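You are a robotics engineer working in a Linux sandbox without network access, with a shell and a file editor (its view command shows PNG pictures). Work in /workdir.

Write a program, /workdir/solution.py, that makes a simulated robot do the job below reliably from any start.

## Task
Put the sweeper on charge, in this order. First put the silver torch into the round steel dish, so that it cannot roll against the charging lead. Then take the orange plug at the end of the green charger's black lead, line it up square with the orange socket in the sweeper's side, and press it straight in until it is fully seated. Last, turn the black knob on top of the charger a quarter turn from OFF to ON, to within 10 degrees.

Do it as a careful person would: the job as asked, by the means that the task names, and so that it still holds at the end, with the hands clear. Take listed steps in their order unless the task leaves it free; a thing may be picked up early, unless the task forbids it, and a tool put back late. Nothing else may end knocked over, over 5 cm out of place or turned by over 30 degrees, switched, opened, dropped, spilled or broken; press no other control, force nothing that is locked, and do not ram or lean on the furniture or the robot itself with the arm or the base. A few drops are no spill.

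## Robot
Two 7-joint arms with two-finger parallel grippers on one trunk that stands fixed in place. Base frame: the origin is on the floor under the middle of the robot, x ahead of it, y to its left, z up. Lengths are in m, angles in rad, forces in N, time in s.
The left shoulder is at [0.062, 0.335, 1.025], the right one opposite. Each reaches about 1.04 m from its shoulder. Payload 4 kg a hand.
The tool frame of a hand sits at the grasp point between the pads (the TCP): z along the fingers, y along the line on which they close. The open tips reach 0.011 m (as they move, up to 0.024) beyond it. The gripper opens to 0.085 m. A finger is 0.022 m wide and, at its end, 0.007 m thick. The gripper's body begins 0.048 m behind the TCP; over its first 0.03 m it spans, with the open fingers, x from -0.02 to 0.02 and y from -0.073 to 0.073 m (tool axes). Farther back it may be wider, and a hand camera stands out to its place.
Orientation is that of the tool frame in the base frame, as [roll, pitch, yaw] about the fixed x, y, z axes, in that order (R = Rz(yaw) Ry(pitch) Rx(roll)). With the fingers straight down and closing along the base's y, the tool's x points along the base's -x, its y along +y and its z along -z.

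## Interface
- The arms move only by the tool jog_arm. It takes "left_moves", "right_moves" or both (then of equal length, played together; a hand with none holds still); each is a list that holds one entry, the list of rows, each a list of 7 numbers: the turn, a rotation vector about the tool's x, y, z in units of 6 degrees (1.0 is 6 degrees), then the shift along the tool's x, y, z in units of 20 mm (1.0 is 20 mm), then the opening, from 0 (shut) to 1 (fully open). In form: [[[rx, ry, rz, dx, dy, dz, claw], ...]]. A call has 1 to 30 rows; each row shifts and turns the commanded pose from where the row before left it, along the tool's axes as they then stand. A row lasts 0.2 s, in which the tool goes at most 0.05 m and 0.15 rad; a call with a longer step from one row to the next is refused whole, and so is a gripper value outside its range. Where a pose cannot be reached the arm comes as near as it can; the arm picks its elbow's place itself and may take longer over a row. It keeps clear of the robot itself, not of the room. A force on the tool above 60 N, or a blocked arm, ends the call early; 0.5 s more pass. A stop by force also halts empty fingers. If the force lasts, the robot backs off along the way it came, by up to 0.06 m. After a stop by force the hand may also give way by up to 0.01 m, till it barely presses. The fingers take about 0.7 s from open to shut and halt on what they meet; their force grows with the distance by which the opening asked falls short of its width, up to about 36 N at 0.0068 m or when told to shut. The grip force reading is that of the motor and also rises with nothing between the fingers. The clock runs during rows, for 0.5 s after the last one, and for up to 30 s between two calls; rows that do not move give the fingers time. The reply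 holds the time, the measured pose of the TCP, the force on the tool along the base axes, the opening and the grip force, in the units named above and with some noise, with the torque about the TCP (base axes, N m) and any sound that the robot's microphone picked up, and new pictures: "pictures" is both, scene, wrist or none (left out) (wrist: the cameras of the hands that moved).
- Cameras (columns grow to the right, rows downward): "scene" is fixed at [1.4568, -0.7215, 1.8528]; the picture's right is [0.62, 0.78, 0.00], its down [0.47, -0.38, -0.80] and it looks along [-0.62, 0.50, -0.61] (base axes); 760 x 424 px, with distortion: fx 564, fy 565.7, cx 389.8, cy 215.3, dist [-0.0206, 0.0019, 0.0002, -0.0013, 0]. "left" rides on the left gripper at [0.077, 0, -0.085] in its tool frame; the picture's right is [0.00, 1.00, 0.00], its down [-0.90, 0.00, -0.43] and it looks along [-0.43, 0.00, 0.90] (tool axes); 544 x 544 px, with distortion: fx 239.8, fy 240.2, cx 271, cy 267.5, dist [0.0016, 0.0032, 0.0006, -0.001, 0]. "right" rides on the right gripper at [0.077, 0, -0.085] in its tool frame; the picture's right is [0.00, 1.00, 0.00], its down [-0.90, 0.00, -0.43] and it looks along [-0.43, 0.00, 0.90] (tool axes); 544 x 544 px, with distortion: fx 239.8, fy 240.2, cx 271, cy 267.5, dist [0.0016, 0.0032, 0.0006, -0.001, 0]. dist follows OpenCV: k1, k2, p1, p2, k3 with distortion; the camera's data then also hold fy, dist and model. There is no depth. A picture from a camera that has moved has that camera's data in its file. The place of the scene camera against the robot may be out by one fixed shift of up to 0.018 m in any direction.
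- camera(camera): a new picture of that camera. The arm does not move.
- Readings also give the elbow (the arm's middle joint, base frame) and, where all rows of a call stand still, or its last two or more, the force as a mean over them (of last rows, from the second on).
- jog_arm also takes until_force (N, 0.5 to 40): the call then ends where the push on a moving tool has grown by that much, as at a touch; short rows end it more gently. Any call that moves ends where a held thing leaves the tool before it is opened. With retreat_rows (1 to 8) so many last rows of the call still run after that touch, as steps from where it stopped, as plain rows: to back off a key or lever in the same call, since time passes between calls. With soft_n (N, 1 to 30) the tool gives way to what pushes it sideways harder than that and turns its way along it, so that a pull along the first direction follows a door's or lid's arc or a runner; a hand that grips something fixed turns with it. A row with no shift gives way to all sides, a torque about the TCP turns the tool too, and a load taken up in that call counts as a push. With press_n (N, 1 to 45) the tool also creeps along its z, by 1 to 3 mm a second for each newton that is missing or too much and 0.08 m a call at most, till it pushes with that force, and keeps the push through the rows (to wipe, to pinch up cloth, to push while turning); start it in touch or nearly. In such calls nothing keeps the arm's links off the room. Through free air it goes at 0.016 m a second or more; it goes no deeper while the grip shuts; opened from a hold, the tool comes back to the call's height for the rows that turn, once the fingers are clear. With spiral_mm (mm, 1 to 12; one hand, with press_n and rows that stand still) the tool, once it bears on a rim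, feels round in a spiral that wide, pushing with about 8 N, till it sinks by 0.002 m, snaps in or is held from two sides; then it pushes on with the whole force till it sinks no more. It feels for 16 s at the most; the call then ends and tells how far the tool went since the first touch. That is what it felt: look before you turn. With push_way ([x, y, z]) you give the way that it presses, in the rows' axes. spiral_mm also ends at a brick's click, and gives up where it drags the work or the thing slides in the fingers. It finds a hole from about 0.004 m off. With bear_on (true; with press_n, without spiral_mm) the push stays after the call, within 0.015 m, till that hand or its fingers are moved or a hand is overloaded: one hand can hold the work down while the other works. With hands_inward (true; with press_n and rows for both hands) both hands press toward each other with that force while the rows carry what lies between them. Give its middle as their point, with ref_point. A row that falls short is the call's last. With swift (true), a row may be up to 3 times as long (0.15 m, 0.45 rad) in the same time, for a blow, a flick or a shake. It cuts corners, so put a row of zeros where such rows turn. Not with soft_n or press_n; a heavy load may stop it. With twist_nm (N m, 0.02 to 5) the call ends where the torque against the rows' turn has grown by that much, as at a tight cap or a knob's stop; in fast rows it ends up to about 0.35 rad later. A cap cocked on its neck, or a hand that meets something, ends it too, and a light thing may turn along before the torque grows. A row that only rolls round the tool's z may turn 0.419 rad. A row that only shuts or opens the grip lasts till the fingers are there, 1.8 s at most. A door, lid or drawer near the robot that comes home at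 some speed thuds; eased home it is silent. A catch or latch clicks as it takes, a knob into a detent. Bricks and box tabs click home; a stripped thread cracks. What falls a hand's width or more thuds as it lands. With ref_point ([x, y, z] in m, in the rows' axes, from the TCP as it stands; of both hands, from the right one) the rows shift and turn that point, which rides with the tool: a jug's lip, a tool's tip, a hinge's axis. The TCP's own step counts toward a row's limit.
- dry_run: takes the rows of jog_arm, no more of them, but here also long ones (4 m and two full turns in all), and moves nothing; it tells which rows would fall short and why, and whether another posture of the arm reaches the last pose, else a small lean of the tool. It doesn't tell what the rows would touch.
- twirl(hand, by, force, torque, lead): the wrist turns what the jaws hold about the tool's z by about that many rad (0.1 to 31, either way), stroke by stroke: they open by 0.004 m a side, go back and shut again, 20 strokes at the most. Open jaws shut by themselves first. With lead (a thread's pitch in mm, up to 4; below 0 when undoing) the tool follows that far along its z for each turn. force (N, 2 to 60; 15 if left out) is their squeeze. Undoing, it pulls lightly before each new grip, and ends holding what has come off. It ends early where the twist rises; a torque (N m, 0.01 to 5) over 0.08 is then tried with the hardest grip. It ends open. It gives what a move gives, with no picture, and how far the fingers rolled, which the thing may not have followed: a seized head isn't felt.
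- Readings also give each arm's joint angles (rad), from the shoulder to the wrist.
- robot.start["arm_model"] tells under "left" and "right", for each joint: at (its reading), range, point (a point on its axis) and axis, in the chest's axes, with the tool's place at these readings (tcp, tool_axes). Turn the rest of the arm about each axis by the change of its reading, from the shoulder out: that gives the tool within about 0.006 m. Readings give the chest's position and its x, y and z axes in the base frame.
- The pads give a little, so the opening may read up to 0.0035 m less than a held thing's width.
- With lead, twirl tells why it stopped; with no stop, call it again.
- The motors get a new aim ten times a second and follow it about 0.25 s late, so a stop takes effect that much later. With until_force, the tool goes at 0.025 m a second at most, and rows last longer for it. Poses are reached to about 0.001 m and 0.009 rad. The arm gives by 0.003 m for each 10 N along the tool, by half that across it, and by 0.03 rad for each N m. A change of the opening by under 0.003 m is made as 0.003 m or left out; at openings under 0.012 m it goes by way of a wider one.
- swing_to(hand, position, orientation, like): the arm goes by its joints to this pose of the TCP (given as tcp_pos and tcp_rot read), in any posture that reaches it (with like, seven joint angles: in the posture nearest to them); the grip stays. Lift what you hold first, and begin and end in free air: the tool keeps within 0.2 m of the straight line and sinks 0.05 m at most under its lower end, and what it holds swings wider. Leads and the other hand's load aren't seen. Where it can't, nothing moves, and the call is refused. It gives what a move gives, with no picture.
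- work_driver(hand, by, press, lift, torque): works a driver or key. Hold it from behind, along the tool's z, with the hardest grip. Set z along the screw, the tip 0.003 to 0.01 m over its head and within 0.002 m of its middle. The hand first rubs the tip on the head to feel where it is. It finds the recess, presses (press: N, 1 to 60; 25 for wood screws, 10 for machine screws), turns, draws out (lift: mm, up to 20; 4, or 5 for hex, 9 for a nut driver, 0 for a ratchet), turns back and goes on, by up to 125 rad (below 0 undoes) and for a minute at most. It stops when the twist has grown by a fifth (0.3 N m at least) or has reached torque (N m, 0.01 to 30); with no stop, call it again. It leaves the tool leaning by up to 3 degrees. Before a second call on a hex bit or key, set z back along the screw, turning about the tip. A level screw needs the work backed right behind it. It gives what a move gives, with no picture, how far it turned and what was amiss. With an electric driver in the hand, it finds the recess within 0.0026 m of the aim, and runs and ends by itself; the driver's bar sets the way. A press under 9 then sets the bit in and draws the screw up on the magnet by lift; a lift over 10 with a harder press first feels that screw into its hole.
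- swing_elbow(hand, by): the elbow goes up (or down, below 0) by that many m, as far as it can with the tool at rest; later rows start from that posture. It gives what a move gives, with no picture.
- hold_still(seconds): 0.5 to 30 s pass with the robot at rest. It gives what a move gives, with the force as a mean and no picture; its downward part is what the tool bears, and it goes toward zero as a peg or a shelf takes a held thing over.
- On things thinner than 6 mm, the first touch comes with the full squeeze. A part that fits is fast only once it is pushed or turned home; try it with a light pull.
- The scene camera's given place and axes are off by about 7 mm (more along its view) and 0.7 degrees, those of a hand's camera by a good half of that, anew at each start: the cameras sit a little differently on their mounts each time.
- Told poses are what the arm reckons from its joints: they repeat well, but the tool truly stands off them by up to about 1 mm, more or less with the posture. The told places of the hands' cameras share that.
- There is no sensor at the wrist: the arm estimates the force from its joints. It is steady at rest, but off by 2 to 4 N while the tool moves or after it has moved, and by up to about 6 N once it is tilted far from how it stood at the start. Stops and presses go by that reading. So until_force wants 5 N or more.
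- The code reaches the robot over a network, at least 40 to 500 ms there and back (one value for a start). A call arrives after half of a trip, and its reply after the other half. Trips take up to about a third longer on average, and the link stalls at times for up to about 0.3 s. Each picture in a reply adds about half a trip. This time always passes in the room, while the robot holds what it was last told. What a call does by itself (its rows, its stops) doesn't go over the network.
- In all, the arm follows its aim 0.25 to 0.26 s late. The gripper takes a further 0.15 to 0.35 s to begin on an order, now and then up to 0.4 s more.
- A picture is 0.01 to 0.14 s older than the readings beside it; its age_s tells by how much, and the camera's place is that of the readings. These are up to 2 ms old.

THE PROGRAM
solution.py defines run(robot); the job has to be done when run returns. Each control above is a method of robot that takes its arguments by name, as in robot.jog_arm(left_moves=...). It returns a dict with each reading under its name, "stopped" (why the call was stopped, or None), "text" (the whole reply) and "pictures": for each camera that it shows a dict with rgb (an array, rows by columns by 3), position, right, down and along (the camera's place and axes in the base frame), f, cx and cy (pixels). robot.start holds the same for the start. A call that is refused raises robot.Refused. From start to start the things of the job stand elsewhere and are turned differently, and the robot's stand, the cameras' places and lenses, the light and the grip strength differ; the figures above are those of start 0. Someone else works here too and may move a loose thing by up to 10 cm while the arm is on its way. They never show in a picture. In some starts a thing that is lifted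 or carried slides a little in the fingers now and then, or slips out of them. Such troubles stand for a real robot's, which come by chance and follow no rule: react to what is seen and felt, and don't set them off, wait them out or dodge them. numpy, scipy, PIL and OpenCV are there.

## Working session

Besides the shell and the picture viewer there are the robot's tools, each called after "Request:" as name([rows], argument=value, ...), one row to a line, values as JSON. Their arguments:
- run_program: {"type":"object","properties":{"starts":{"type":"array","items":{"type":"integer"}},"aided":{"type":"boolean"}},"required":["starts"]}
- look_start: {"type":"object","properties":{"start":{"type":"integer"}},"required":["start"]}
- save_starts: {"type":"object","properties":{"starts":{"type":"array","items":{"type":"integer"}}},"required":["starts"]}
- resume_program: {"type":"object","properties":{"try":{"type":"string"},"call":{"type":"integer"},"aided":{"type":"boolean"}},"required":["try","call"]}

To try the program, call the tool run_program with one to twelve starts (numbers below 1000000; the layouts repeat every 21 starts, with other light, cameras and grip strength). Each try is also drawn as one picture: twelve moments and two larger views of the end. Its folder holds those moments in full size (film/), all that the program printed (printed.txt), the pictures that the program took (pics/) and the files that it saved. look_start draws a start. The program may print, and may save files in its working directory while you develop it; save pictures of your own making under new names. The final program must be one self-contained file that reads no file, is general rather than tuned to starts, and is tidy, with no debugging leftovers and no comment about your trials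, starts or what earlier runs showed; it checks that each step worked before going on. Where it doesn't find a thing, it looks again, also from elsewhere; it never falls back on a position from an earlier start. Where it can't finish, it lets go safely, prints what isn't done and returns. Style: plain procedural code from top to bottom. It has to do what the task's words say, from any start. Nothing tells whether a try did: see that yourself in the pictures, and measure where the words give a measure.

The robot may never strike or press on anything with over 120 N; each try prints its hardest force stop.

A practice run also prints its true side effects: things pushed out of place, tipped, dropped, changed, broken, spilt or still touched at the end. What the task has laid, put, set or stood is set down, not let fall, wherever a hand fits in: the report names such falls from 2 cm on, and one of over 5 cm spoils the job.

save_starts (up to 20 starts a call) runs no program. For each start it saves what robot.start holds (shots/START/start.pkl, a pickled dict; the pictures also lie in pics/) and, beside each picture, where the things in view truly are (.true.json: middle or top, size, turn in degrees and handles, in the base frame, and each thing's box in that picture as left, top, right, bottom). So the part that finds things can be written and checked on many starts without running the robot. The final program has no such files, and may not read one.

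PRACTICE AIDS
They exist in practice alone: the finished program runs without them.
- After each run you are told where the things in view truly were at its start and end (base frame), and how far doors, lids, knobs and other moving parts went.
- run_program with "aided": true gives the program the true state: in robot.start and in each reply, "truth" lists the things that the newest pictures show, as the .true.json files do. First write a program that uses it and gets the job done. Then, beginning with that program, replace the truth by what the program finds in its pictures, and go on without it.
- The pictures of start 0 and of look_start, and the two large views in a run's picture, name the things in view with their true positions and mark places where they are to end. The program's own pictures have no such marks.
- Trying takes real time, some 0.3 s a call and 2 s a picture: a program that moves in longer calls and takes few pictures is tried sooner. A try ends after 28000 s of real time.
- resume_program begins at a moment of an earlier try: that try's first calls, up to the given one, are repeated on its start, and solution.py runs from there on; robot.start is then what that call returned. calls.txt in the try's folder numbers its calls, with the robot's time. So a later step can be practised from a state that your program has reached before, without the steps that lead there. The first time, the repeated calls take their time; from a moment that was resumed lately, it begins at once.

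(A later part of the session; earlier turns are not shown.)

```bash
cd /workdir; cat dev/p2_vision.py
```

```text
# ---------------------------------------------------------------- pictures

def ramp(x, low, high):
    return np.clip((x - low) / (high - low), 0, 1)


def eye_of(view):
    return view["position"] + view["axes"] @ now["mount"][view["camera"]]


def project(view, points):
    local = (points - eye_of(view)) @ view["axes"]
    x, y = np.moveaxis(np.clip(local[..., :2] / np.maximum(local[..., 2:], 1e-3), -2.5, 2.5), -1, 0)
    (k1, k2, p1, p2, k3), r2 = view["dist"], x * x + y * y
    bend = 1 + r2 * (k1 + r2 * (k2 + r2 * k3))
    bent = [x * bend + 2 * p1 * x * y + p2 * (r2 + 2 * x * x), y * bend + 2 * p2 * x * y + p1 * (r2 + 2 * y * y)]
    return np.stack(bent, -1) * view["focal"] + view["centre"]


def values_at(image, pixels):
    return ndimage.map_coordinates(image, [pixels[..., 1], pixels[..., 0]], order=1)


def corners(xs, ys, zs):
    return np.column_stack(combinations(xs, ys, zs))


def blank_out(mask, pixels):
    cv2.fillConvexPoly(mask, cv2.convexHull(pixels.astype(np.int32)), 0)


def unhidden(view):
    """1 where a picture shows the room, 0 where the robot stands in the way."""
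    clear = np.ones(view["light"].shape, np.float32)
    for hand in HANDS:
        place, rot = pose(hand)
        middles, radii = link_balls(chain(hand, joints(hand))[2])
        middles, width = middles[0], opening(hand)
        if hand != view["camera"]:
            balls = hand_balls(width)
            middles, radii = np.vstack([middles, place + balls[:, :3] @ rot.T]), np.append(radii, balls[:, 3])
        for middle, radius in zip(middles, radii):
            depth = (middle - eye_of(view)) @ view["axes"][:, 2]
            if depth > 2 * radius:
                x, y = project(view, middle)
                cv2.circle(clear, (int(x), int(y)), int(0.85 * view["focal"][0] * radius / depth), 0, -1)
        tip, half = finger_reach(width), width / 2
        parts = [corners([-0.022, 0.012], [-0.075, 0.075], [-0.075, -0.048])]
        for side in (-1, 1):
            pad = corners([-0.012, 0.012], side * (half + np.array([0, 0.009])), [tip, tip - 0.04])
            joint = corners([-0.018, 0.018], side * (half + np.array([0, 0.026])), [tip - 0.036])
            parts += [pad, np.vstack([joint, corners([-0.02, 0.02], [side * 0.01, side * 0.07], [-0.06])])]
        for part in parts:
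            if ((place + part @ rot.T - eye_of(view)) @ view["axes"][:, 2]).min() > 0.01:
                blank_out(clear, project(view, place + part @ rot.T))
    return clear


def as_view(camera, picture):
    """A picture with its camera's data and, for each pixel, how much it looks like each material."""
    rgb = cv2.GaussianBlur(np.asarray(picture["rgb"], np.float32), (0, 0), 0.7)
    red, green, blue = np.moveaxis(rgb + 2, -1, 0)
    view = {"camera": camera, "position": np.array(picture["position"], float), "light": red,
            "axes": tool_axes(picture["along"], picture["right"]), "dist": picture.get("dist", np.zeros(5)),
            "focal": np.array([picture["f"], picture.get("fy", picture["f"])]),
            "centre": np.array([picture["cx"], picture["cy"]]), "colours": np.array([red, green, blue]),
            "shade": -green, "redness": 250 * (red - green) / (red + 30), "coolness": 250 * (blue - red) / (red + 30)}
    if camera in HANDS and opening(camera) > 0.0845:
        check_mount(view)
    warm, yellow = np.log(red / green), np.log(green / blue)
    clear, lit = unhidden(view), ramp(green, 25, 45)
    woody = (warm > 0.1) & (warm < 0.42) & (yellow > 0.18) & (yellow < 0.65) & (red > 90)
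    wood_tone = np.median((warm + yellow)[woody]) if woody.mean() > 0.02 else 0.55
    tone = warm + yellow - wood_tone
    grey = ramp(-tone, 0.14, 0.34) * ramp(tone, -0.95, -0.75) * ramp(warm, -0.22, -0.12)
    orange = ramp(warm, 0.38, 0.52) * ramp(yellow, 0.4, 0.6) * ramp(red, 35, 60)
    green_paint = ramp(-warm, 0.04, 0.16) * ramp(-np.abs(yellow), -0.35, -0.2) * lit
    view.update(clear=clear, orange=orange * clear, green=green_paint * clear, dark=(1 - ramp(green, 35, 65)) * clear,
                white=ramp(red, 100, 150) * ramp(-np.abs(warm) - np.abs(yellow), -0.35, -0.2) * clear,
                steel=grey * lit * clear, silver=(2 * grey - 1) * ramp(green, 45, 75) * clear,
                wood=ramp(-np.abs(tone), -0.3, -0.18) * ramp(red, 45, 70) * clear)
    return view


def snap(camera):
    return as_view(camera, now["robot"].camera(camera=camera)["pictures"][camera])


# ---------------------------------------------------------------- finding things by their pattern

def pattern_of(name, along, across):
    """What a thing looks like from above: (material, where, weight), in the thing's own frame."""
    ring = np.hypot(along, across)
    if name == "charger":
        top = (np.abs(along + 0.045) < 0.085) & (np.abs(across - 0.025) < 0.075)
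        label = (np.abs(along + 0.085) < 0.035) & (np.abs(across - 0.025) < 0.065)
        return [("green", top & ~label & (ring > 0.02), 0.5), ("white", label, 0.4), ("green", label, -0.4),
                ("dark", ring < 0.016, 0.1)]
    if name == "dish":
        return [("steel", ring < DISH_RADIUS - 0.002, 1), ("steel", np.abs(ring - DISH_RADIUS - 0.012) < 0.01, -1)]
    if name == "socket":
        return [("orange", ring < 0.018, 1), ("orange", np.abs(ring - 0.048) < 0.012, -2), ("wood", ring < 0.05, -1)]
    outline = PLUG if name == "plug" else TORCH
    out = np.maximum(np.abs(across) - np.interp(along, *outline.T), np.abs(along) - outline[-1, 0])
    if name == "plug":
        return [("orange", out < 0, 0.9), ("orange", (out > 0.003) & (out < 0.02), -1),
                ("dark", np.hypot(along + 0.058, 1.5 * across) < 0.012, 0.2)]
    return [("silver", out < -0.003, 0.5), ("silver", (out > 0) & (out < 0.016), -0.5)]


def search(name, view, centre, reach, height, allowed=None):
    """Lay a thing's pattern over the picture in all places and turns: best score, place and bearing."""
    grain, span = {"charger": (0.006, 30), "dish": (0.004, 24)}.get(name, (0.003, 35))
    steps = grain * np.arange(-int(reach / grain) - span, int(reach / grain) + span + 1)
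    places = np.stack(np.broadcast_arrays(centre[0] + steps[:, None], centre[1] + steps, height), -1)
    pixels = project(view, places)
    barred = np.linalg.norm((places - centre)[..., :2], axis=-1) > reach
    if allowed:
        barred |= ~allowed(places)
    offsets = grain * np.arange(-span, span + 1)
    layers = {layer: values_at(view[layer], pixels) for layer, _, _ in pattern_of(name, offsets, offsets)}
    best = -np.inf, centre, 0.0
    for angle in np.radians(np.arange(0, 360, 360 if name in ("dish", "socket") else 7.5)):
        along = np.cos(angle) * offsets[:, None] + np.sin(angle) * offsets
        across = np.cos(angle) * offsets - np.sin(angle) * offsets[:, None]
        kernels = dict.fromkeys(layers, 0)
        for layer, where, weight in pattern_of(name, along, across):
            kernels[layer] = kernels[layer] + np.float32(weight * where / where.sum())
        score = sum(cv2.filter2D(layers[layer], -1, kernels[layer]) for layer in layers) - 9 * barred
        at = np.unravel_index(score.argmax(), score.shape)
        if score[at] > best[0]:
            best = score[at], places[at], angle
    return best


# ---------------------------------------------------------------- measuring things by their edges

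def solid(outline):
    """The visible border of a round solid along x: points on it and their direction, clockwise in the picture."""
    def border(to_pixels):
        hulls, points, ways = [], [], []
        for piece in zip(outline, outline[1:]):
            rims = np.vstack([hoop(*rim) for rim in piece])
            pixels = to_pixels(rims).astype(np.float32)
            order = cv2.convexHull(pixels, returnPoints=False)[:, 0]
            hulls.append((rims[order], pixels[order]))
        for k, (rim, _) in enumerate(hulls):
            on, way = along_lines(rim, np.roll(rim, -1, 0), to_pixels)
            pixels, outward = with_outward(on, way, to_pixels)
            outer = [all(cv2.pointPolygonTest(other, tuple(map(float, pixel)), True) < (-0.25 if j < k else 0)
                         for j, (_, other) in enumerate(hulls) if j != k) for pixel in pixels + 0.2 * outward]
            points.append(on[outer])
            ways.append(way[outer])
        return np.vstack(points), np.vstack(ways)

    return border


def hoop(spot, radius, start=0.0, end=2 * np.pi):
    """A circle round the x axis, or a part of it; angles count from z toward y."""
    angles = np.linspace(start, end, 73)
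    return np.column_stack([np.full(73, spot), radius * np.sin(angles), radius * np.cos(angles)])


def with_outward(points, ways, to_pixels):
    """The pixels of points on a border, and the directions in the picture that lead out over it."""
    pixels = to_pixels(points)
    return pixels, unit(to_pixels(points + 1e-4 * ways) - pixels)[:, ::-1] * [1, -1]


def joined(*borders):
    return lambda to_pixels: tuple(np.vstack(parts) for parts in zip(*(border(to_pixels) for border in borders)))


def along_lines(starts, ends, to_pixels):
    """Points along straight lines, two pixels apart, and the lines' directions."""
    lengths = np.append(0, np.cumsum(np.linalg.norm(to_pixels(ends) - to_pixels(starts), axis=1)))
    at = np.interp(np.arange(1, lengths[-1], max(2, lengths[-1] / 600)), lengths, np.arange(len(lengths)))
    line = np.minimum(at.astype(int), len(starts) - 1)
    return starts[line] + (at - line)[:, None] * (ends - starts)[line], unit(ends - starts)[line]


def lines(*paths):
    """A border made of fixed paths, each clockwise round the thing as the camera sees it."""
    starts, ends = (np.vstack([np.array(path, float)[part] for path in paths]) for part in (np.s_[:-1], np.s_[1:]))
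    return lambda to_pixels: along_lines(starts, ends, to_pixels)


def rectangle(x0, x1, y0, y1):
    return [(x0, y0, 0), (x0, y1, 0), (x1, y1, 0), (x1, y0, 0), (x0, y0, 0)]


def circle(radius):
    return radius * level(np.linspace(0, -2 * np.pi, 73))


def edges_near(view, layer, pixels, outward, window):
    """How far out from each pixel the layer falls off (or the colour changes) most steeply, and how steeply."""
    steps = np.arange(-window - 1.5, window + 1.6, 0.5)
    sideways = outward[:, None, None, ::-1] * [1, -1] * np.array([-1, 0, 1])[:, None, None]
    across = pixels[:, None, None] + sideways + steps[:, None] * outward[:, None, None]
    profiles = np.array([values_at(image, across).mean(1) for image in view[layer].reshape(-1, *view["light"].shape)])
    fall = profiles[..., :-4] - profiles[..., 4:]
    fall = fall[0] if len(fall) == 1 else np.linalg.norm(fall, axis=0)
    peak = 1 + (fall * np.exp(-0.5 * (steps[2:-2] / window) ** 2))[:, 1:-1].argmax(1)
    before, top, after = (fall[np.arange(len(fall)), peak + k] for k in (-1, 0, 1))
    fine = 0.25 * (after - before) / np.maximum(2 * top - before - after, 1e-6)
    inside = (pixels > window + 2).all(1) & (pixels < np.array(view["light"].shape[::-1]) - window - 3).all(1)
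    return steps[2:-2][peak] + np.clip(fine, -0.5, 0.5), np.where(inside & (np.abs(fine) < 0.6), np.maximum(top, 0), 0)


def fit_edges(views, layer, border, place, rot, doubt, contrast, windows=(9, 6, 4, 2.5, 2), masked=True):
    """Shift and turn a shape until its border lies on the edges in the pictures.

    `doubt` tells how far the guess may be off: three shifts and three turns in the shape's own axes.
    Gives the pose and the share of the border that was seen in its place.
    """
    change, doubt = np.zeros(6), np.array(doubt) + 1e-7

    def pixels_of(view, points, change):
        return project(view, place + (change[:3] + points @ turn(change[3:]).T) @ rot.T)

    for window in windows:
        slopes, misses, trust = [], [], []
        for view in views:
            points, ways = border(lambda p: pixels_of(view, p, change))
            pixels, outward = with_outward(points, ways, lambda p: pixels_of(view, p, change))
            miss, strength = edges_near(view, layer, pixels, outward, window)
            shown = values_at(view["clear"], pixels + 3 * outward) > 0.5 if masked else miss < np.inf
            moved = np.array([pixels_of(view, points, change + step) for step in 1e-5 * np.eye(6)])
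            slopes.append(np.sum((moved - pixels) * outward, -1).T[shown] * 1e5 * doubt)
            misses.append(miss[shown])
            trust.append(ramp(strength[shown], 0.3 * contrast, contrast))
        slopes, misses, trust = np.vstack(slopes), np.hstack(misses), np.hstack(trust)
        if trust.sum() < 12:
            return place, rot, 0.0
        step, left = np.zeros(6), misses
        for scale in window * np.array([1, 0.6, 0.4, 0.3, 0.2, 0.2]):
            weighted = slopes.T * (0.25 * trust / (1 + (left / scale) ** 2) ** 2)
            step = np.linalg.solve(weighted @ slopes + np.eye(6), weighted @ misses - change / doubt)
            left = misses - slopes @ step
        change = change + step * doubt
    return place + rot @ change[:3], rot @ turn(change[3:]), np.mean(trust * (np.abs(left) < 1))


def finger_borders():
    """The open fingers' borders as the hand's camera sees them, in the tool frame."""
    right = np.array([[(-0.011, 0.0426, -0.02), (-0.011, 0.0426, 0.002)],
                      [(-0.005, 0.0426, 0.011), (0.005, 0.0426, 0.011)],
                      [(0.0092, 0.0435, 0.0097), (0.0092, 0.049, 0.0097)]])
    return lines(*right, *(right[:, ::-1] * [1, -1, 1]))


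def check_mount(view):
    """A camera sits a little off its told place; its own open fingers show by how much."""
    hand = view["camera"]
    now["backlit"][hand] = np.maximum(now["backlit"].get(hand, 0), view["light"])
    plain = dict(view, fingers=-np.minimum(now["backlit"][hand], 130))
    place, rot = pose(hand)
    on, ways = finger_borders()(lambda p: project(view, place + p @ rot.T))
    on, ways = place + on[::2] @ rot.T, ways[::2] @ rot.T
    _, outward = with_outward(on, ways, lambda p: project(view, p))
    steps = np.arange(-0.012, 0.0121, 0.0012)
    shifts = (corners(steps, steps, 2 * steps[5:-5]) + now["mount"][hand]) @ view["axes"].T
    pixels = project(view, on + shifts[:, None])
    fall = values_at(plain["fingers"], pixels - 2.5 * outward) - values_at(plain["fingers"], pixels + 2.5 * outward)
    guess = place + shifts[np.minimum(fall, 60).sum(1).argmax()]
    seen, _, share = fit_edges([plain], "fingers", finger_borders(), guess, rot, [0.003] * 3 + [0] * 3, 25,
                               (4, 3, 2, 2), masked=False)
    if share > now["mount_share"].get(hand, 0.72):
        now["mount"][hand], now["mount_share"][hand] = now["mount"][hand] - (seen - place) @ view["axes"], share


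def frame_of(axis, side=None):
    """Axes of a long thing: x along it, y to its side (level unless given)."""
    side = np.cross(UP, axis) if side is None else side
    return tool_axes(np.cross(axis, side), axis)


def fit_torch(view, middle, rot, doubt):
    """Shift and turn the torch's shape onto the picture; `doubt` frees three of the six ways to move.

    The torch is a mirror: it is silver where it shows the ceiling and brown where it shows the bench.
    Hidden parts count as a middling match.
    """
    spot, angle = combinations(np.arange(-0.081, 0.082, 0.006), np.linspace(0, 2 * np.pi, 24, endpoint=False))
    radius = np.interp(spot, *TORCH.T)
    out = np.column_stack([(radius - np.interp(spot + 0.001, *TORCH.T)) / 0.001, np.cos(angle), np.sin(angle)])
    skin, normal = np.column_stack([spot, radius[:, None] * out[:, 1:]]), unit(out)
    steps = np.linspace(-1, 1, 9)
    moves = np.zeros((len(steps) ** 3, 6))
    moves[:, np.flatnonzero(doubt)] = corners(steps, steps, steps)
    for scale in (1, 0.4, 0.12):
        eye = (eye_of(view) - middle) @ rot
        to_eye = unit(eye - skin)
        facing = np.sum(to_eye * normal, 1)
        bright = (facing > 0.05) & ((2 * facing[:, None] * normal - to_eye) @ rot[2] > 0)
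        border, ways = (x[::4] for x in solid(TORCH)(lambda p: project(view, middle + p @ rot.T)))
        if not len(border):
            return 0.0, 1.0, middle, rot
        outward = unit(np.cross(ways, border - eye))
        points = np.vstack([skin[bright], border + 0.002 * outward, border + 0.008 * outward])
        inside = unit(facing[bright] * radius[bright]) ** 2
        weights = np.append(inside, np.full(2 * len(border), -0.5 / len(border))) / 2
        tries = scale * moves * doubt
        moved = middle + (tries[:, None, :3] + points @ np.swapaxes(turn(tries[:, 3:]), 1, 2)) @ rot.T
        pixels = project(view, moved)
        scores = values_at(view["silver"], pixels) @ weights - 0.002 * scale * np.abs(moves).sum(1)
        hidden = (1 - values_at(view["clear"], pixels)) @ np.abs(weights)
        best = np.argmax(scores + 0.6 * hidden)
        middle, rot = middle + rot @ tries[best, :3], rot @ turn(tries[best, 3:])
    return scores[best] + 0.6 * hidden[best], hidden[best], middle, rot


# ---------------------------------------------------------------- seeing the things of the job

def on_bench(points):
    along, across, _ = np.moveaxis((points - now["knob"]) @ turn(UP * now["angle"]), -1, 0)
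    return (along > -0.14) & (along < 0.6) & (across > np.where(along < 0.07, 0.12, -0.05)) & (across < 1.0)


def see_charger(view, centre, reach):
    """Score, foot of the knob, and the direction from the label toward the knob's side."""
    score, knob, angle = search("charger", view, centre, reach, CHARGER_TOP_Z)
    label = lines(rectangle(-0.1195, -0.0495, -0.04, 0.09))
    knob, rot, share = fit_edges([view], "light", label, knob, turn(UP * angle), [0.01, 0.01, 0, 0, 0, 0.1], 25)
    return score - 0.2 * (share < 0.3), knob, rot[:, 0]


def see_rim(view, guess):
    """The middle of the dish's rim, and the share of it that was seen."""
    middle, _, share = fit_edges([view], "coolness", lines(circle(DISH_RADIUS)), guess, np.eye(3),
                                 [0.007, 0.007, 0, 0, 0, 0], 25, (9, 6, 4, 3))
    return middle, share


def see_dish(view, centre, reach):
    """Score and middle of the dish's rim."""
    score, middle, _ = search("dish", view, centre, reach, DISH_RIM_Z, on_bench)
    middle, share = see_rim(view, middle)
    return score + 0.4 * (share - 0.6), middle, UP


def without_dish(view):
    """The picture with the dish blanked out, since it is of the torch's colour."""
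    shown = np.ones_like(view["clear"])
    blank_out(shown, project(view, now["dish"] + circle(DISH_RADIUS + 0.003)))
    return dict(view, clear=view["clear"] * shown, silver=view["silver"] * shown)


def rests_on_rim():
    """Middles and axes of the torch in all the ways in which it can come to rest against the dish's rim."""
    x, y = combinations(np.arange(-0.14, 0.141, 0.008), np.arange(-0.06, 0.061, 0.006))
    spot, side = combinations(np.linspace(TORCH[0, 0], TORCH[-1, 0], 50), [-0.7, 0, 0.7])
    radius = np.interp(spot, *TORCH.T)
    ground = np.interp(np.hypot(x[:, None] + spot, y[:, None] + side * radius), [0.062, 0.07, DISH_RADIUS, 0.076],
                       [DISH_FLOOR_Z, DISH_RIM_Z, DISH_RIM_Z, BENCH_Z])
    slopes = np.arange(-0.5, 0.51, 0.02)
    heights = ((ground + radius * np.sqrt(1 - side ** 2))[:, None] - slopes[:, None] * spot).max(-1)
    lowest = (heights + 0.01 * slopes).argmin(1)
    on_rim = ground.max(1) > DISH_RIM_Z - 0.005
    middles = np.column_stack([x, y, heights[np.arange(len(x)), lowest] - DISH_RIM_Z])[on_rim]
    axes = unit(level(0.0) + slopes[lowest][on_rim, None] * UP)
    turns = np.swapaxes(turn(np.radians(np.arange(0, 360, 5.0))[:, None] * UP), 1, 2)
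    return now["dish"] + (middles @ turns).reshape(-1, 3), (axes @ turns).reshape(-1, 3)


def colour_step(view, pixels, way):
    """How much the colour changes from one side of each pixel to the other."""
    limit = np.array(view["light"].shape[::-1]) - 1
    sides = (np.clip(pixels + k * way, 0, limit).round().astype(int) for k in (2.5, -2.5))
    one, other = (view["colours"][:, side[..., 1], side[..., 0]] for side in sides)
    return np.linalg.norm(one - other, axis=0)


def outline_scores(view, middles, axes):
    """For many poses of the torch, how well edges in the picture run along its sides and ends."""
    spots = np.arange(-0.078, 0.08, 0.012)[:, None]
    aside = unit(np.cross(axes, middles - eye_of(view)))[:, None]
    sides = [way * (spots * axes[:, None] + np.interp(way * spots, *TORCH.T) * aside) for way in (1, -1)]
    path = project(view, middles[:, None] + np.hstack(sides))
    ahead = np.roll(path, -1, 1) - path
    across = colour_step(view, path + ahead / 2, unit(ahead)[..., ::-1] * [1, -1])
    along = colour_step(view, path + ahead / 2, unit(ahead))
    return ramp(across - 1.5 * along, 0, 30).sum(1)


def see_torch_on_rim(view):
    """The share of its border that was seen, and the middle and axis, of a torch in or against the dish."""
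    middles, axes = rests_on_rim()
    spots = np.arange(-0.075, 0.08, 0.01)[:, None]
    line = middles[:, None] + spots * axes[:, None]
    shine = np.maximum(without_dish(view)["silver"], -0.4)
    score = values_at(shine, project(view, line)).sum(1) + outline_scores(view, middles, axes)
    some, guesses = np.argsort(-score)[:3000], [now["torch"]] if "torch" in now else []
    while len(some) and len(guesses) < 25:
        guesses.append((middles[some[0]], axes[some[0]]))
        some = some[np.linalg.norm(line[some] - line[some[0]], axis=-1).max(1) > 0.01]
    best = 0, *guesses[0]
    for middle, axis in guesses:
        middle, rot, share = fit_edges([view], "colours", solid(TORCH), middle, frame_of(axis),
                                       [0.01, 0.008, 0.002, 0, 0.04, 0.1], 25, (6, 4, 3, 2))
        spine = middle + spots * rot[:, 0]
        on_wood = np.maximum(-values_at(shine, project(view, spine + 0.005 * UP)), 0).sum()
        share = share * min(1, values_at(view["clear"], project(view, spine)).mean() / 0.7) - 0.15 * on_wood
        if np.linalg.norm((spine - now["dish"])[:, :2], axis=1).min() > DISH_RADIUS + 0.01:
            continue
        if share > best[0]:
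            best = share, middle, rot[:, 0]
        if share > 0.75:
            break
    return best


def see_torch(view, centre, reach):
    """Score, middle and axis (toward the head) of the torch, be it on the bench or in the dish."""
    def beside_dish(points):
        return on_bench(points) & (np.linalg.norm((points - now["dish"])[..., :2], axis=-1) > DISH_RADIUS + 0.005)

    bench = without_dish(view)
    _, place, angle = search("torch", bench, centre, reach, BENCH_Z + 0.027, beside_dish)
    guesses = [torch_on_bench(*place[:2], angle + half) for half in (0, np.pi)]
    if "torch" in now:
        guesses.append(torch_on_bench(*now["torch"][0][:2], bearing(now["torch"][1])))
    fits = [fit_torch(bench, middle, frame_of(axis), [0.024, 0.012, 0, 0, 0, 0.2]) for middle, axis in guesses]
    score, hidden, middle, rot = max(fits, key=lambda fit: fit[0])
    score -= 0.25 * hidden
    if not beside_dish(middle + np.linspace(-0.07, 0.07, 9)[:, None] * rot[:, 0]).all():
        score = 0
    if score < 0.75 and np.linalg.norm(eye_of(view) - now["dish"]) < 0.45:
        share, *on_rim = see_torch_on_rim(view)
        if share > 0.45:
            return 0.3 + share, *on_rim
    return score, *torch_on_bench(*middle[:2], bearing(rot[:, 0]))


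def see_held_torch(view, held, spot):
    """The height of the torch's lowest point. It can slide between the pads, and pivot about `spot`."""
    place, rot = pose(view["camera"])
    pivot, axis = place + rot @ (held[0] + spot * held[1]), rot @ held[1]
    slide, droop = combinations(np.arange(-0.021, 0.0211, 0.003), np.arange(-0.2, 1.61, 0.04))
    axes = turn(np.multiply.outer(droop, unit(np.cross(UP, axis) @ rot[:, 1] * rot[:, 1]))) @ axis
    middles = pivot + (slide - spot)[:, None] * axes
    unlikely = 0.1 * np.abs(droop - 0.05) + 3 * np.abs(slide)
    some, fits = np.append(unlikely.argmin(), np.argsort(-outline_scores(view, middles, axes))), []
    while len(some) and len(fits) < 10:
        i = some[0]
        middle, frame, share = fit_edges([view], "colours", solid(TORCH), middles[i], frame_of(axes[i], rot[:, 1]),
                                         [0.005, 0.002, 0.002, 0, 0.06, 0.02], 25, (6, 4, 3, 2))
        rims = middle + np.vstack([hoop(*rim) for rim in TORCH]) @ frame.T
        fits.append((share - unlikely[i], rims[:, 2].min()))
        some = some[np.hypot((slide[some] - slide[i]) / 0.008, (droop[some] - droop[i]) / 0.12) > 1]
    return max(fits)[1]


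def see_plug(view, centre, reach):
    """Score, middle and axis (toward the nose) of the plug where it lies on the bench."""
    score, place, angle = search("plug", view, centre, reach, BENCH_Z + 0.018, on_bench)
    middle, rot, share = fit_edges([view], "redness", solid(PLUG), place, turn(UP * angle),
                                   [0.01, 0.01, 0.0005, 0, 0.01, 0.2], 25)
    return score - 0.3 * (share < 0.3), middle, rot[:, 0]


def see_socket(view, centre, reach):
    """Score and middle of the socket's rim, beside the bench."""
    score, place, _ = search("socket", view, centre, reach, SOCKET_RIM_Z - 0.016, lambda points: ~on_bench(points))
    rim, _, share = fit_edges([view], "redness", solid(SOCKET), place + 0.016 * UP, frame_of(UP, level(0.0)),
                              [0.003, 0.02, 0.02, 0, 0, 0], 20)
    return score - 0.3 * (share < 0.3), rim, UP


def measure_socket(views):
    """The middle of the socket's rim from close by, and the share of its edges that was seen."""
    rot = tool_axes((now["socket"] - eye_of(views[-1])) * [1, 1, 0], UP)
    mouth = lines(hoop(*SOCKET[-1], 0.75 * np.pi, 1.25 * np.pi), hoop(*BORE, -0.6 * np.pi, 0.6 * np.pi))
    doubt = [0.004, 0.008, 0.008, 0, 0, 0]
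    rim, _, _ = fit_edges(views, "redness", solid(SOCKET), now["socket"], rot, doubt, 20, (14, 9, 6, 4))
    rim, _, share = fit_edges(views, "colours", joined(solid(SOCKET), mouth), rim, rot, doubt, 20, (3, 2.5, 2, 2))
    return rim, share


def cover(view, outline, middle, rot):
    """Mark a round solid as standing in the way in a picture."""
    points = np.vstack([hoop(1.02 * spot, radius + 0.001) for spot, radius in outline])
    blank_out(view["clear"], project(view, middle + points @ rot.T))


def see_held_plug(view, held):
    """The plug's middle and axis in the tool frame. It can slide and pivot between the pads."""
    place, rot = pose(view["camera"])
    doubt, best = [0.008, 0.002, 0.005, 0, 0.25, 0.02], (None, None, 0)
    with_shoulder = joined(solid(PLUG), lines(hoop(*PLUG[3], 0.68 * np.pi, 1.32 * np.pi)))
    for slide, pivot in zip(*combinations([0, -0.01, 0.01, -0.02, 0.02], [0, 0.3, -0.3])):
        pivoted = rot @ turn([0, pivot, 0])
        guess = place + pivoted @ (held[0] + slide * held[1]), frame_of(pivoted @ held[1], rot[:, 1])
        middle, frame, _ = fit_edges([view], "redness", solid(PLUG), *guess, doubt, 25, (9, 6, 4, 3))
        fit = fit_edges([view], "colours", with_shoulder, middle, frame, doubt, 15, (3, 2.5, 2, 2))
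        best = max(best, fit, key=lambda fit: fit[2])
        if best[2] > 0.75:
            break
    middle, frame, share = best
    if share < 0.5:
        raise Trouble("the plug was not seen between the fingers")
    cover(view, PLUG, middle, frame)
    return (middle - place) @ rot, frame[:, 0] @ rot


def see_plug_in_socket(view):
    """How deep the plug stands in the socket, by a picture from the side; 0 if it does not stand there."""
    upright = tool_axes((now["socket"] - eye_of(view)) * [1, 1, 0], -UP)
    seat = now["socket"] + (PLUG[-1, 0] - SEAT_DEPTH) * UP
    around = dict(view, clear=view["clear"].copy())
    cover(around, PLUG[:4] * [1.2, 1], seat, upright)
    rim, _, share = fit_edges([around], "colours", solid(SOCKET), now["socket"], upright * [-1, -1, 1],
                              [0.002, 0.002, 0.001, 0, 0, 0], 20, (3, 2, 2))
    seat += rim - now["socket"]
    cover(view, SOCKET, rim, upright * [-1, -1, 1])
    doubt = np.array([0.008, 0.002, 0.001, 0, 0.02, 0.05])
    middle, rot, _ = fit_edges([view], "redness", solid(PLUG[:4]), seat, upright, doubt, 25, (9, 6, 4, 3))
    middle, rot, seen = fit_edges([view], "colours", solid(PLUG[:4]), middle, rot, 0.3 * doubt, 25, (2.5, 2))
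    return (rim - middle)[2] + PLUG[-1, 0] if min(share, seen) > 0.4 else 0.0


def see_pointer(view):
    """Measure where the knob is, and give the bearing of its white pointer."""
    score, knob, ahead = see_charger(view, now["knob"], 0.04)
    knob, _, share = fit_edges([view], "shade", solid(KNOB_FOOT), knob, frame_of(UP, ahead), [0, 0.002, 0.002, 0, 0, 0],
                               15, (6, 4, 2.5, 2))
    top, angles = knob + (KNOB_TOP_Z - CHARGER_TOP_Z) * UP, np.radians(np.arange(0, 360, 3.0))
    rays = top + np.arange(0.007, 0.0161, 0.001)[:, None, None] * level(angles)
    on, left, right = (values_at(view["light"], project(view, rays + side * level(angles + np.pi / 2)))
                       for side in (0, 0.003, -0.003))
    rough = turn(UP * angles[(on - np.maximum(left, right)).mean(0).argmax()])
    _, rot, mark = fit_edges([view], "light", lines(rectangle(0.0055, 0.0175, -0.0013, 0.0013)), top, rough,
                             [0.002, 0.0003, 0, 0, 0, 0.2], 20, (3, 2, 2))
    if score < 0.5 or share < 0.25 or mark < 0.5:
        raise Trouble("the knob was not seen well")
    note_charger(knob, bearing(ahead))
    return bearing(rot[:, 0])


def lamp_is_lit(view):
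    """The lamp on the charger's top shines only while it charges."""
    lamp = now["knob"] + turn(UP * now["angle"]) @ [-0.0047, 0.0694, 0.002]
    middle, paint = (values_at(view["colours"][1], project(view, lamp + circle(r))).mean() for r in (0.002, 0.015))
    return middle > paint + 25
```

```bash
cd /workdir; cat dev/p3_torchplan.py dev/p4_plan.py
```

```text
# ---------------------------------------------------------------- planning for the torch

def grip_pose(middle, axis, spot, lean, bite, flip, roll):
    """The tool's pose on a rod: `spot` along its axis, leaning toward its front, rolled round it.

    The pads reach `bite` past the axis; `flip` tells toward which end the camera stands.
    """
    spot, lean, bite, flip, roll = (np.asarray(x, float)[..., None] for x in (spot, lean, bite, flip, roll))
    side = unit(np.cross(UP, axis))
    above = np.cos(roll) * np.cross(axis, side) + np.sin(roll) * side
    height = 0.0232 * np.cos(lean) + 0.011 * np.abs(np.sin(lean)) - bite
    rot = tool_axes(np.sin(lean) * axis - np.cos(lean) * above, flip * (np.cos(lean) * axis + np.sin(lean) * above))
    return middle + spot * axis + height * above, rot


def in_tool(spot, lean, bite, flip):
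    """Where a rod's middle and axis lie in the tool frame when it is held in this way."""
    place, rot = grip_pose(np.zeros(3), level(0.0), spot, lean, bite, flip, 0)
    return applied(np.swapaxes(rot, -1, -2), -place), rot[..., 0, :]


def squared(middle, axis, spot, skew):
    """Middle and axis of a lying rod once the shutting fingers have turned it by `skew` about `spot`."""
    turned = turn(np.multiply.outer(skew, UP)) @ axis
    return middle + np.asarray(spot)[..., None] * (axis - turned), turned


def drawn_in(hand, place, rot):
    """The pose, shifted on the level toward the shoulder where the arm would be too straight."""
    out = place - WRIST_TO_TCP * rot[..., 2] - now["arms"][hand]["point"][1]
    room = np.sqrt(np.maximum(0.718 ** 2 - out[..., 2:] ** 2, 0.01))
    excess = np.maximum(np.linalg.norm(out[..., :2], axis=-1, keepdims=True) - room, 0)
    return place - excess * unit(out * [1, 1, 0]), rot


def torch_on_bench(x, y, angle):
    """Middle and axis (toward the head) of a torch that lies on the bench."""
    x, y, angle = np.broadcast_arrays(x, y, angle)
    return np.stack([x, y, np.full(x.shape, BENCH_Z + 0.019)], -1), unit(level(angle) + 0.06 * UP)


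def lies_on_bench(torch):
    return torch[0][2] < BENCH_Z + 0.025


def whole_dish():
    """The dish as a solid, with room for what the pictures may be out by."""
    return ring(now["dish"], -0.003, DISH_RADIUS + 0.004)


def torch_in_dish(angle):
    """The torch is longer than the dish: its head lies on the floor, its tail on the rim."""
    slope, ahead = 0.185, level(angle)
    axis = np.cos(slope) * ahead - np.sin(slope) * UP
    edge = now["dish"] + 0.05 * ahead + (DISH_FLOOR_Z - DISH_RIM_Z) * UP
    return edge + TORCH[-1, 1] * (np.sin(slope) * ahead + np.cos(slope) * UP) - TORCH[-1, 0] * axis, axis


def torch_aloft(middle, axis, lean, clear):
    """The torch above a goal, all of it over the height `clear`, sloping as suits the hand's reach."""
    axis = np.where(np.asarray(lean)[..., None] > 0, level(bearing(axis)), axis)
    height = clear + TORCH[-1, 1] + TORCH[-1, 0] * np.maximum(-axis[..., 2:], 0)
    return middle * [1, 1, 0] + height * UP, axis


def torch_grips():
    """Ways to hold the torch (spot, lean, bite, flip) in which neither end meets the palm, and their worth."""
    leans = np.radians([-48, -40, -30, -15, 0, 15, 30, 40, 48, 53, 58])
    grips = np.column_stack(combinations([-0.05, -0.03, -0.012, 0.006], leans, [0.0105, 0.0065], [-1, 1]))
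    spot, lean, bite, flip = grips.T
    fits = ((np.abs(lean) < 0.85) | (spot < -0.04)) & (flip * lean > -0.3)
    worth = -6 * np.abs(spot - TORCH_BALANCE) - 0.25 * np.abs(lean) - 80 * (0.0105 - bite)
    return grips[fits], worth[fits]


def rate_grips(hand, middles, axes, grips, rolls, things, clear=None):
    """For each pose of the torch and each grip: the best rating over the rolls, and that roll."""
    i, j, roll = combinations(np.arange(len(middles)), np.arange(len(grips)), rolls)
    ease = ease_of_pose(hand, *grip_pose(middles[i], axes[i], *grips[j].T, roll), 0.046, things)
    if clear:
        above = grip_pose(*torch_aloft(middles[i], axes[i], grips[j, 1], clear), *grips[j].T, roll)
        ease = np.minimum(ease, ease_of_pose(hand, *above, 0.03, things))
    rating = np.where(ease > 0, ease - 0.5 * np.abs(roll), -9).reshape(len(middles), len(grips), len(rolls))
    return rating.max(2), np.array(rolls)[rating.argmax(2)]


def pick_legs(hand, place, rot, width):
    """From the look at a thing down to the grip."""
    return [(*drawn_in(hand, place - 0.09 * rot[..., 2] + 0.035 * UP, rot), width),
            (*drawn_in(hand, place - 0.03 * rot[..., 2] + 0.015 * UP, rot), width), (place, rot, width)]


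def take_legs(hand, torch, grip, skew, roll, into_dish):
    """Down to the torch and up with it."""
    place, rot = grip_pose(*squared(*torch, grip[0], skew), *grip, roll)
    lifted = drawn_in(hand, place + (0.056 if into_dish else 0.02) * UP, rot)
    return pick_legs(hand, place, rot, 0.046) + [(*lifted, 0.03)]


def lay_legs(hand, grip, goal, roll, into_dish):
    """With the torch in hand: over to the goal, down, and away with open fingers."""
    end, rot = grip_pose(*goal, *grip, roll)
    if into_dish:
        over = grip_pose(*torch_aloft(*goal, grip[1], DISH_RIM_Z + 0.012), *grip, roll)
    else:
        over = drawn_in(hand, end + 0.02 * UP, rot)
    return [(*over, 0.03), (end + 0.006 * UP, rot, 0.03), (end, rot, 0.044),
            (*drawn_in(hand, end - 0.07 * rot[..., 2] + 0.02 * UP, rot), 0.044)]


def rate_laying(hand, goals, grips, things, into_dish):
    if into_dish:
        return rate_grips(hand, *goals, grips, [0, -0.3, 0.3, -0.55, 0.55, -0.8, 0.8], things, DISH_RIM_Z + 0.012)
    return rate_grips(hand, *goals, grips, [0, -0.15, 0.15, -0.3, 0.3], things)


def plan_carry(hand, torch, goals, goal_worth, into_dish, variety):
    """The best way for one hand to take the torch and lay it in one of the goal poses.

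    With `variety` above 0, lesser grips get a chance too.
    """
    things = obstacles(hand, without=("torch", "hollow"))
    around = things + [whole_dish()] if lies_on_bench(torch) else things
    grips, worth = torch_grips()
    worth = worth + variety * rng.uniform(-1, 1, len(worth))
    skews = np.array([0, -0.15, 0.15, -0.3, 0.3])
    pick, pick_roll = np.empty((2, len(skews), len(grips)))
    for spot in np.unique(grips[:, 0]):
        at = grips[:, 0] == spot
        pick[:, at], pick_roll[:, at] = rate_laying(hand, squared(*torch, spot, skews), grips[at], around, False)
    pick -= 2 * np.abs(skews)[:, None]
    usable = np.flatnonzero(pick.max(0) > -5)
    if not len(usable):
        return None
    skew, grips, worth = pick.argmax(0)[usable], grips[usable], worth[usable]
    pick, pick_roll = pick[skew, usable], pick_roll[skew, usable]
    lay, lay_roll = rate_laying(hand, goals, grips, things, into_dish)
    extra = worth + (goal_worth - 0.1 * np.abs(wrapped(bearing(goals[1]) - bearing(torch[1]))))[:, None]
    rating = np.minimum(pick, lay) + 0.3 * (pick + lay) + extra
    i, j = np.unravel_index(np.argsort(-(rating + rng.uniform(0, 0.2, rating.shape)), None)[:40], rating.shape)
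    i, j = i[np.minimum(pick[j], lay[i, j]) > -5], j[np.minimum(pick[j], lay[i, j]) > -5]
    if not len(i):
        return None
    legs = take_legs(hand, torch, grips[j].T, skews[skew[j]], pick_roll[j], into_dish)
    legs += lay_legs(hand, grips[j].T, (goals[0][i], goals[1][i]), lay_roll[i, j], into_dish)
    extra = extra[i, j] - 0.5 * (np.abs(pick_roll[j]) + np.abs(lay_roll[i, j])) - 2 * np.abs(skews[skew[j]])
    plan = best_course(hand, legs, extra, things)
    if plan:
        i, j = i[plan["index"]], j[plan["index"]]
        plan.update(grip=grips[j], skew=skews[skew[j]], roll=pick_roll[j], goal=(goals[0][i], goals[1][i]),
                    into_dish=into_dish)
    return plan


def best_of(plans):
    return max((plan for plan in plans if plan), key=lambda plan: plan["score"], default=None)


def dish_goals():
    return torch_in_dish(np.radians(np.arange(0, 360, 10)))


def plan_into_dish(torch, variety):
    return best_of(plan_carry(hand, torch, dish_goals(), 0, True, variety) for hand in HANDS)


def plan_turn_on_bench(torch, is_bare, variety):
    """Lay the torch down on bare bench so that a hand can then bring it into the dish."""
    shifts = np.arange(-0.12, 0.121, 0.03)
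    dx, dy, angle = combinations(shifts, shifts, np.radians(np.arange(0, 360, 15)))
    middles, axes = torch_on_bench(torch[0][0] + dx, torch[0][1] + dy, angle)
    spots = np.linspace(-0.07, 0.07, 6)[:, None]
    free = is_bare(middles[:, None] + spots * axes[:, None]).all(1)
    for share in (1, 0.66, 0.33):
        axis = level(bearing(torch[1]) + share * wrapped(angle - bearing(torch[1])))
        line = (torch[0] + share * (middles - torch[0]))[:, None] + spots * axis[:, None]
        free &= np.linalg.norm((line - now["dish"])[..., :2], axis=-1).min(1) > DISH_RADIUS + 0.02 + 0.025 * share
        free &= gaps(line + 0.03 * UP, 0.025, now["room"]["bench"][1:] + now["room"]["charger"]).min(1) > 0.02 * share
    middles, axes = middles[free], axes[free]
    if not len(middles):
        return None
    grips, worth = torch_grips()
    goal_worth = np.full(len(middles), -9.0)
    for hand in HANDS:
        things, shoulder = obstacles(hand, without=("torch", "hollow")), now["arms"][hand]["point"][1]
        lay = rate_laying(hand, dish_goals(), grips, things, True)[0].max(0)
        good = lay > -5
        if good.any():
            pick = rate_grips(hand, middles, axes, grips[good], [0], things)[0]
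            ready = (np.minimum(pick, lay[good]) + worth[good]).max(1)
            askew = np.abs(wrapped(bearing(axes) - bearing(middles - shoulder)))
            goal_worth = np.maximum(goal_worth, np.where(ready > -1, 2 * ready, -2 - askew))
    goal_worth -= 2 * np.linalg.norm(middles - torch[0], axis=1)
    return best_of(plan_carry(hand, torch, (middles, axes), goal_worth, False, variety) for hand in HANDS)


def shove_path(spot, aside):
    """For a finger that starts `spot` along the torch and `aside` from it: that place and its way to the torch."""
    middle, axis = now["torch"]
    ahead, side = level(bearing(axis)), level(bearing(axis) + np.pi / 2)
    spot, aside = np.asarray(spot)[..., None], np.asarray(aside)[..., None]
    start = middle * [1, 1, 0] + BENCH_Z * UP + spot * ahead + aside * side
    return start, (np.clip(spot, -0.08, 0.08) - spot) * ahead - aside * side


def shove_legs(hand, spot, aside, heading, tilt, spin):
    """The shut fingers come down beside the torch or behind an end of it, and push it some 0.05 m on."""
    start, way = shove_path(spot, aside)
    tilt = np.asarray(tilt)[..., None]
    rot = tool_axes(np.sin(tilt) * level(heading) - np.cos(tilt) * UP, level(heading + spin))
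    place = start + (0.005 + 0.011 * np.sin(tilt)) * UP - finger_reach(0) * rot[..., 2]
    shoved = place + way + 0.03 * unit(way)
    risen = drawn_in(hand, shoved - 0.07 * rot[..., 2] + 0.035 * UP, rot)
    return pick_legs(hand, place, rot, 0) + [(shoved, rot, 0), (*risen, 0)]


def shove_starts():
    """Starts (spot, aside) that move the torch over free bench and not out of reach, and where it then lies."""
    starts = np.vstack([np.column_stack(combinations([-0.125, -0.11, 0.11, 0.125], [0])),
                        np.column_stack(combinations([-0.07, 0, 0.07], [-0.065, -0.05, -0.035, 0.035, 0.05, 0.065]))])
    middle, axis = now["torch"]
    ways = unit(shove_path(*starts.T)[1])
    line = middle + np.linspace(-0.07, 0.07, 15)[:, None] * axis
    lines_after = line + np.multiply.outer([0, 0.025, 0.06], ways)[:, :, None]
    room = gaps(lines_after, 0.022, sum((now["room"][name] for name in ("dish", "charger", "plug")), [])).min(-1)
    free = (room.min(0) > np.minimum(room[0] - 0.004, 0.01)) & on_bench(lines_after[-1]).all(-1)
    free &= ways @ level(bearing(middle)) < 0.7
    return starts[free], middle + 0.05 * ways[free]


def plan_shove():
    """For a torch that no hand can grip where it lies: shift it away from the dish and toward the robot."""
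    starts, ends = shove_starts()
    which, *hold = combinations(np.arange(len(starts)), np.radians(np.arange(0, 360, 15)),
                                np.radians([10, 25, 37, 47, 55, 62]), np.radians([0, 90, 180, 270]))
    shoves = np.column_stack([starts[which], *hold])
    middle, axis = now["torch"]
    body = [rod(middle - 0.076 * axis, middle + 0.03 * axis, 0.015),
            rod(middle + 0.042 * axis, middle + 0.073 * axis, 0.022)]
    plans = []
    for hand in HANDS if len(shoves) and lies_on_bench(now["torch"]) else ():
        things, legs = obstacles(hand, without=("torch",)), shove_legs(hand, *shoves.T)
        ease = np.min([ease_of_pose(hand, *leg, things + [whole_dish()]) for leg in legs[2:4]]
                      + [ease_of_pose(hand, *leg, body) + 0.3 for leg in legs[1:3]], 0)
        gain = 30 * (np.minimum(np.linalg.norm(ends - now["dish"], axis=1), 0.16) - np.linalg.norm(ends, axis=1))
        worth = gain[which] + 0.5 * ease - 0.5 * shoves[:, 3] + rng.uniform(0, 0.2, len(ease))
        some = [i for i in np.argsort(-worth) if ease[i] > 0][:40]
        if some:
            plan = best_course(hand, shove_legs(hand, *shoves[some].T), worth[some], things)
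            plans.append(plan and dict(plan, shove=shoves[some[plan["index"]]]))
    if not best_of(plans):
        raise Trouble("no hand can take the torch")
    return best_of(plans)
# ---------------------------------------------------------------- planning for the plug and the knob

def plug_in_tool(lean):
    return in_tool(PLUG_SPOT, lean, PLUG_BITE, 1)


def over_socket(held, heading, gap):
    """The tool's pose that holds the plug nose down, `gap` over the socket, the fingers along `heading`."""
    middle, axis = held
    rot = tool_axes(-UP, level(heading)) @ np.swapaxes(tool_axes(axis, UP), -1, -2)
    return now["socket"] + (gap + PLUG[-1, 0]) * UP - applied(rot, middle), rot


def plug_legs(hand, lean, heading, skew):
    """Down to the plug, then up, round and over the socket.

    The hand has to turn over. The plug's tail passes on the bench's side, or the lead would wind round the wrist.
    """
    place, rot = grip_pose(*squared(*now["plug"], PLUG_SPOT, skew), PLUG_SPOT, lean, PLUG_BITE, 1, 0 * lean)
    held = plug_in_tool(lean)
    hover, goal = over_socket(held, heading, 0.04)
    short = turn_between(rot, goal)
    long = short - 2 * np.pi * unit(short)
    tail_short, tail_long = (-applied(turn(way / 2) @ rot, held[1]) @ level(now["angle"]) for way in (short, long))
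    twist = np.where((tail_long - tail_short > np.pi - np.linalg.norm(short, axis=-1))[..., None], long, short)
    lifted = place + 0.05 * UP
    edge = lifted + 0.45 * (hover - lifted) * [1, 1, 0] - 0.03 * level(now["angle"] + np.pi / 2) + 0.01 * UP
    carrying = [(lifted, rot), ((lifted + edge) / 2, turn(twist / 2) @ rot), (edge, goal), (hover, goal)]
    return pick_legs(hand, place, rot, 0.06) + [(*leg, 0.036) for leg in carrying]


def over_lead(heading):
    """The shift that lifts the empty hand from beside the socket so high that no swing can catch the lead."""
    return 0.11 * UP - 0.05 * level(heading)


def plan_plug():
    """Take the plug with the hand leaning toward its nose, so that it can stay clear of the sweeper's side."""
    lean, off_square = combinations(np.radians([36, 42, 48]), np.radians([-30, -15, 0, 15, 30, 45, 50, 55]))
    heading = now["angle"] + np.pi / 2 + off_square
    seat, goal = over_socket(plug_in_tool(lean), heading, -SEAT_DEPTH)
    back = seat - 0.09 * goal[:, :, 2]
    seating = [(spot, goal, 0.052) for spot in (seat, back, back + over_lead(heading))]
    worth = -0.5 * np.abs(off_square) - 0.5 * np.abs(lean - np.radians(42))
    for skew in (0, 0.25, -0.25, 0.45, -0.45):
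        plan = best_of(best_course(hand, plug_legs(hand, lean, heading, skew) + seating, worth,
                                   obstacles(hand, without=("plug", "socket")), 32) for hand in HANDS)
        if plan:
            return dict(plan, lean=lean[plan["index"]], heading=heading[plan["index"]], skew=skew)
    raise Trouble("no hand can take the plug")


def knob_pose(pointer, height):
    """Fingers down across the knob's ridge, their tips at this height over the charger's top."""
    rot = tool_axes(-UP, level(pointer))
    place = now["knob"] * [1, 1, 0] + (CHARGER_TOP_Z + height + finger_reach(0.009)) * UP
    return np.broadcast_to(place, rot.shape[:-1]), rot


def knob_legs(pointer, goal, flip):
    return [(*knob_pose(pointer + flip, 0.06), 0.085), (*knob_pose(pointer + flip, 0.009), 0.03),
            (*knob_pose(goal + flip, 0.009), 0.03), (*knob_pose(goal + flip, 0.06), 0.085)]


def plan_knob(pointer, goal):
    """Turn the knob's pointer from one bearing to another, with the hand either way round."""
    flip = np.array([0, np.pi])
    legs = knob_legs(pointer, goal, flip)
    plan = best_of(best_course(hand, legs, np.zeros(2), obstacles(hand, without=("knob",)), 30) for hand in HANDS)
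    if not plan:
        raise Trouble("no hand can reach the knob")
    return dict(plan, flip=flip[plan["index"]])
```

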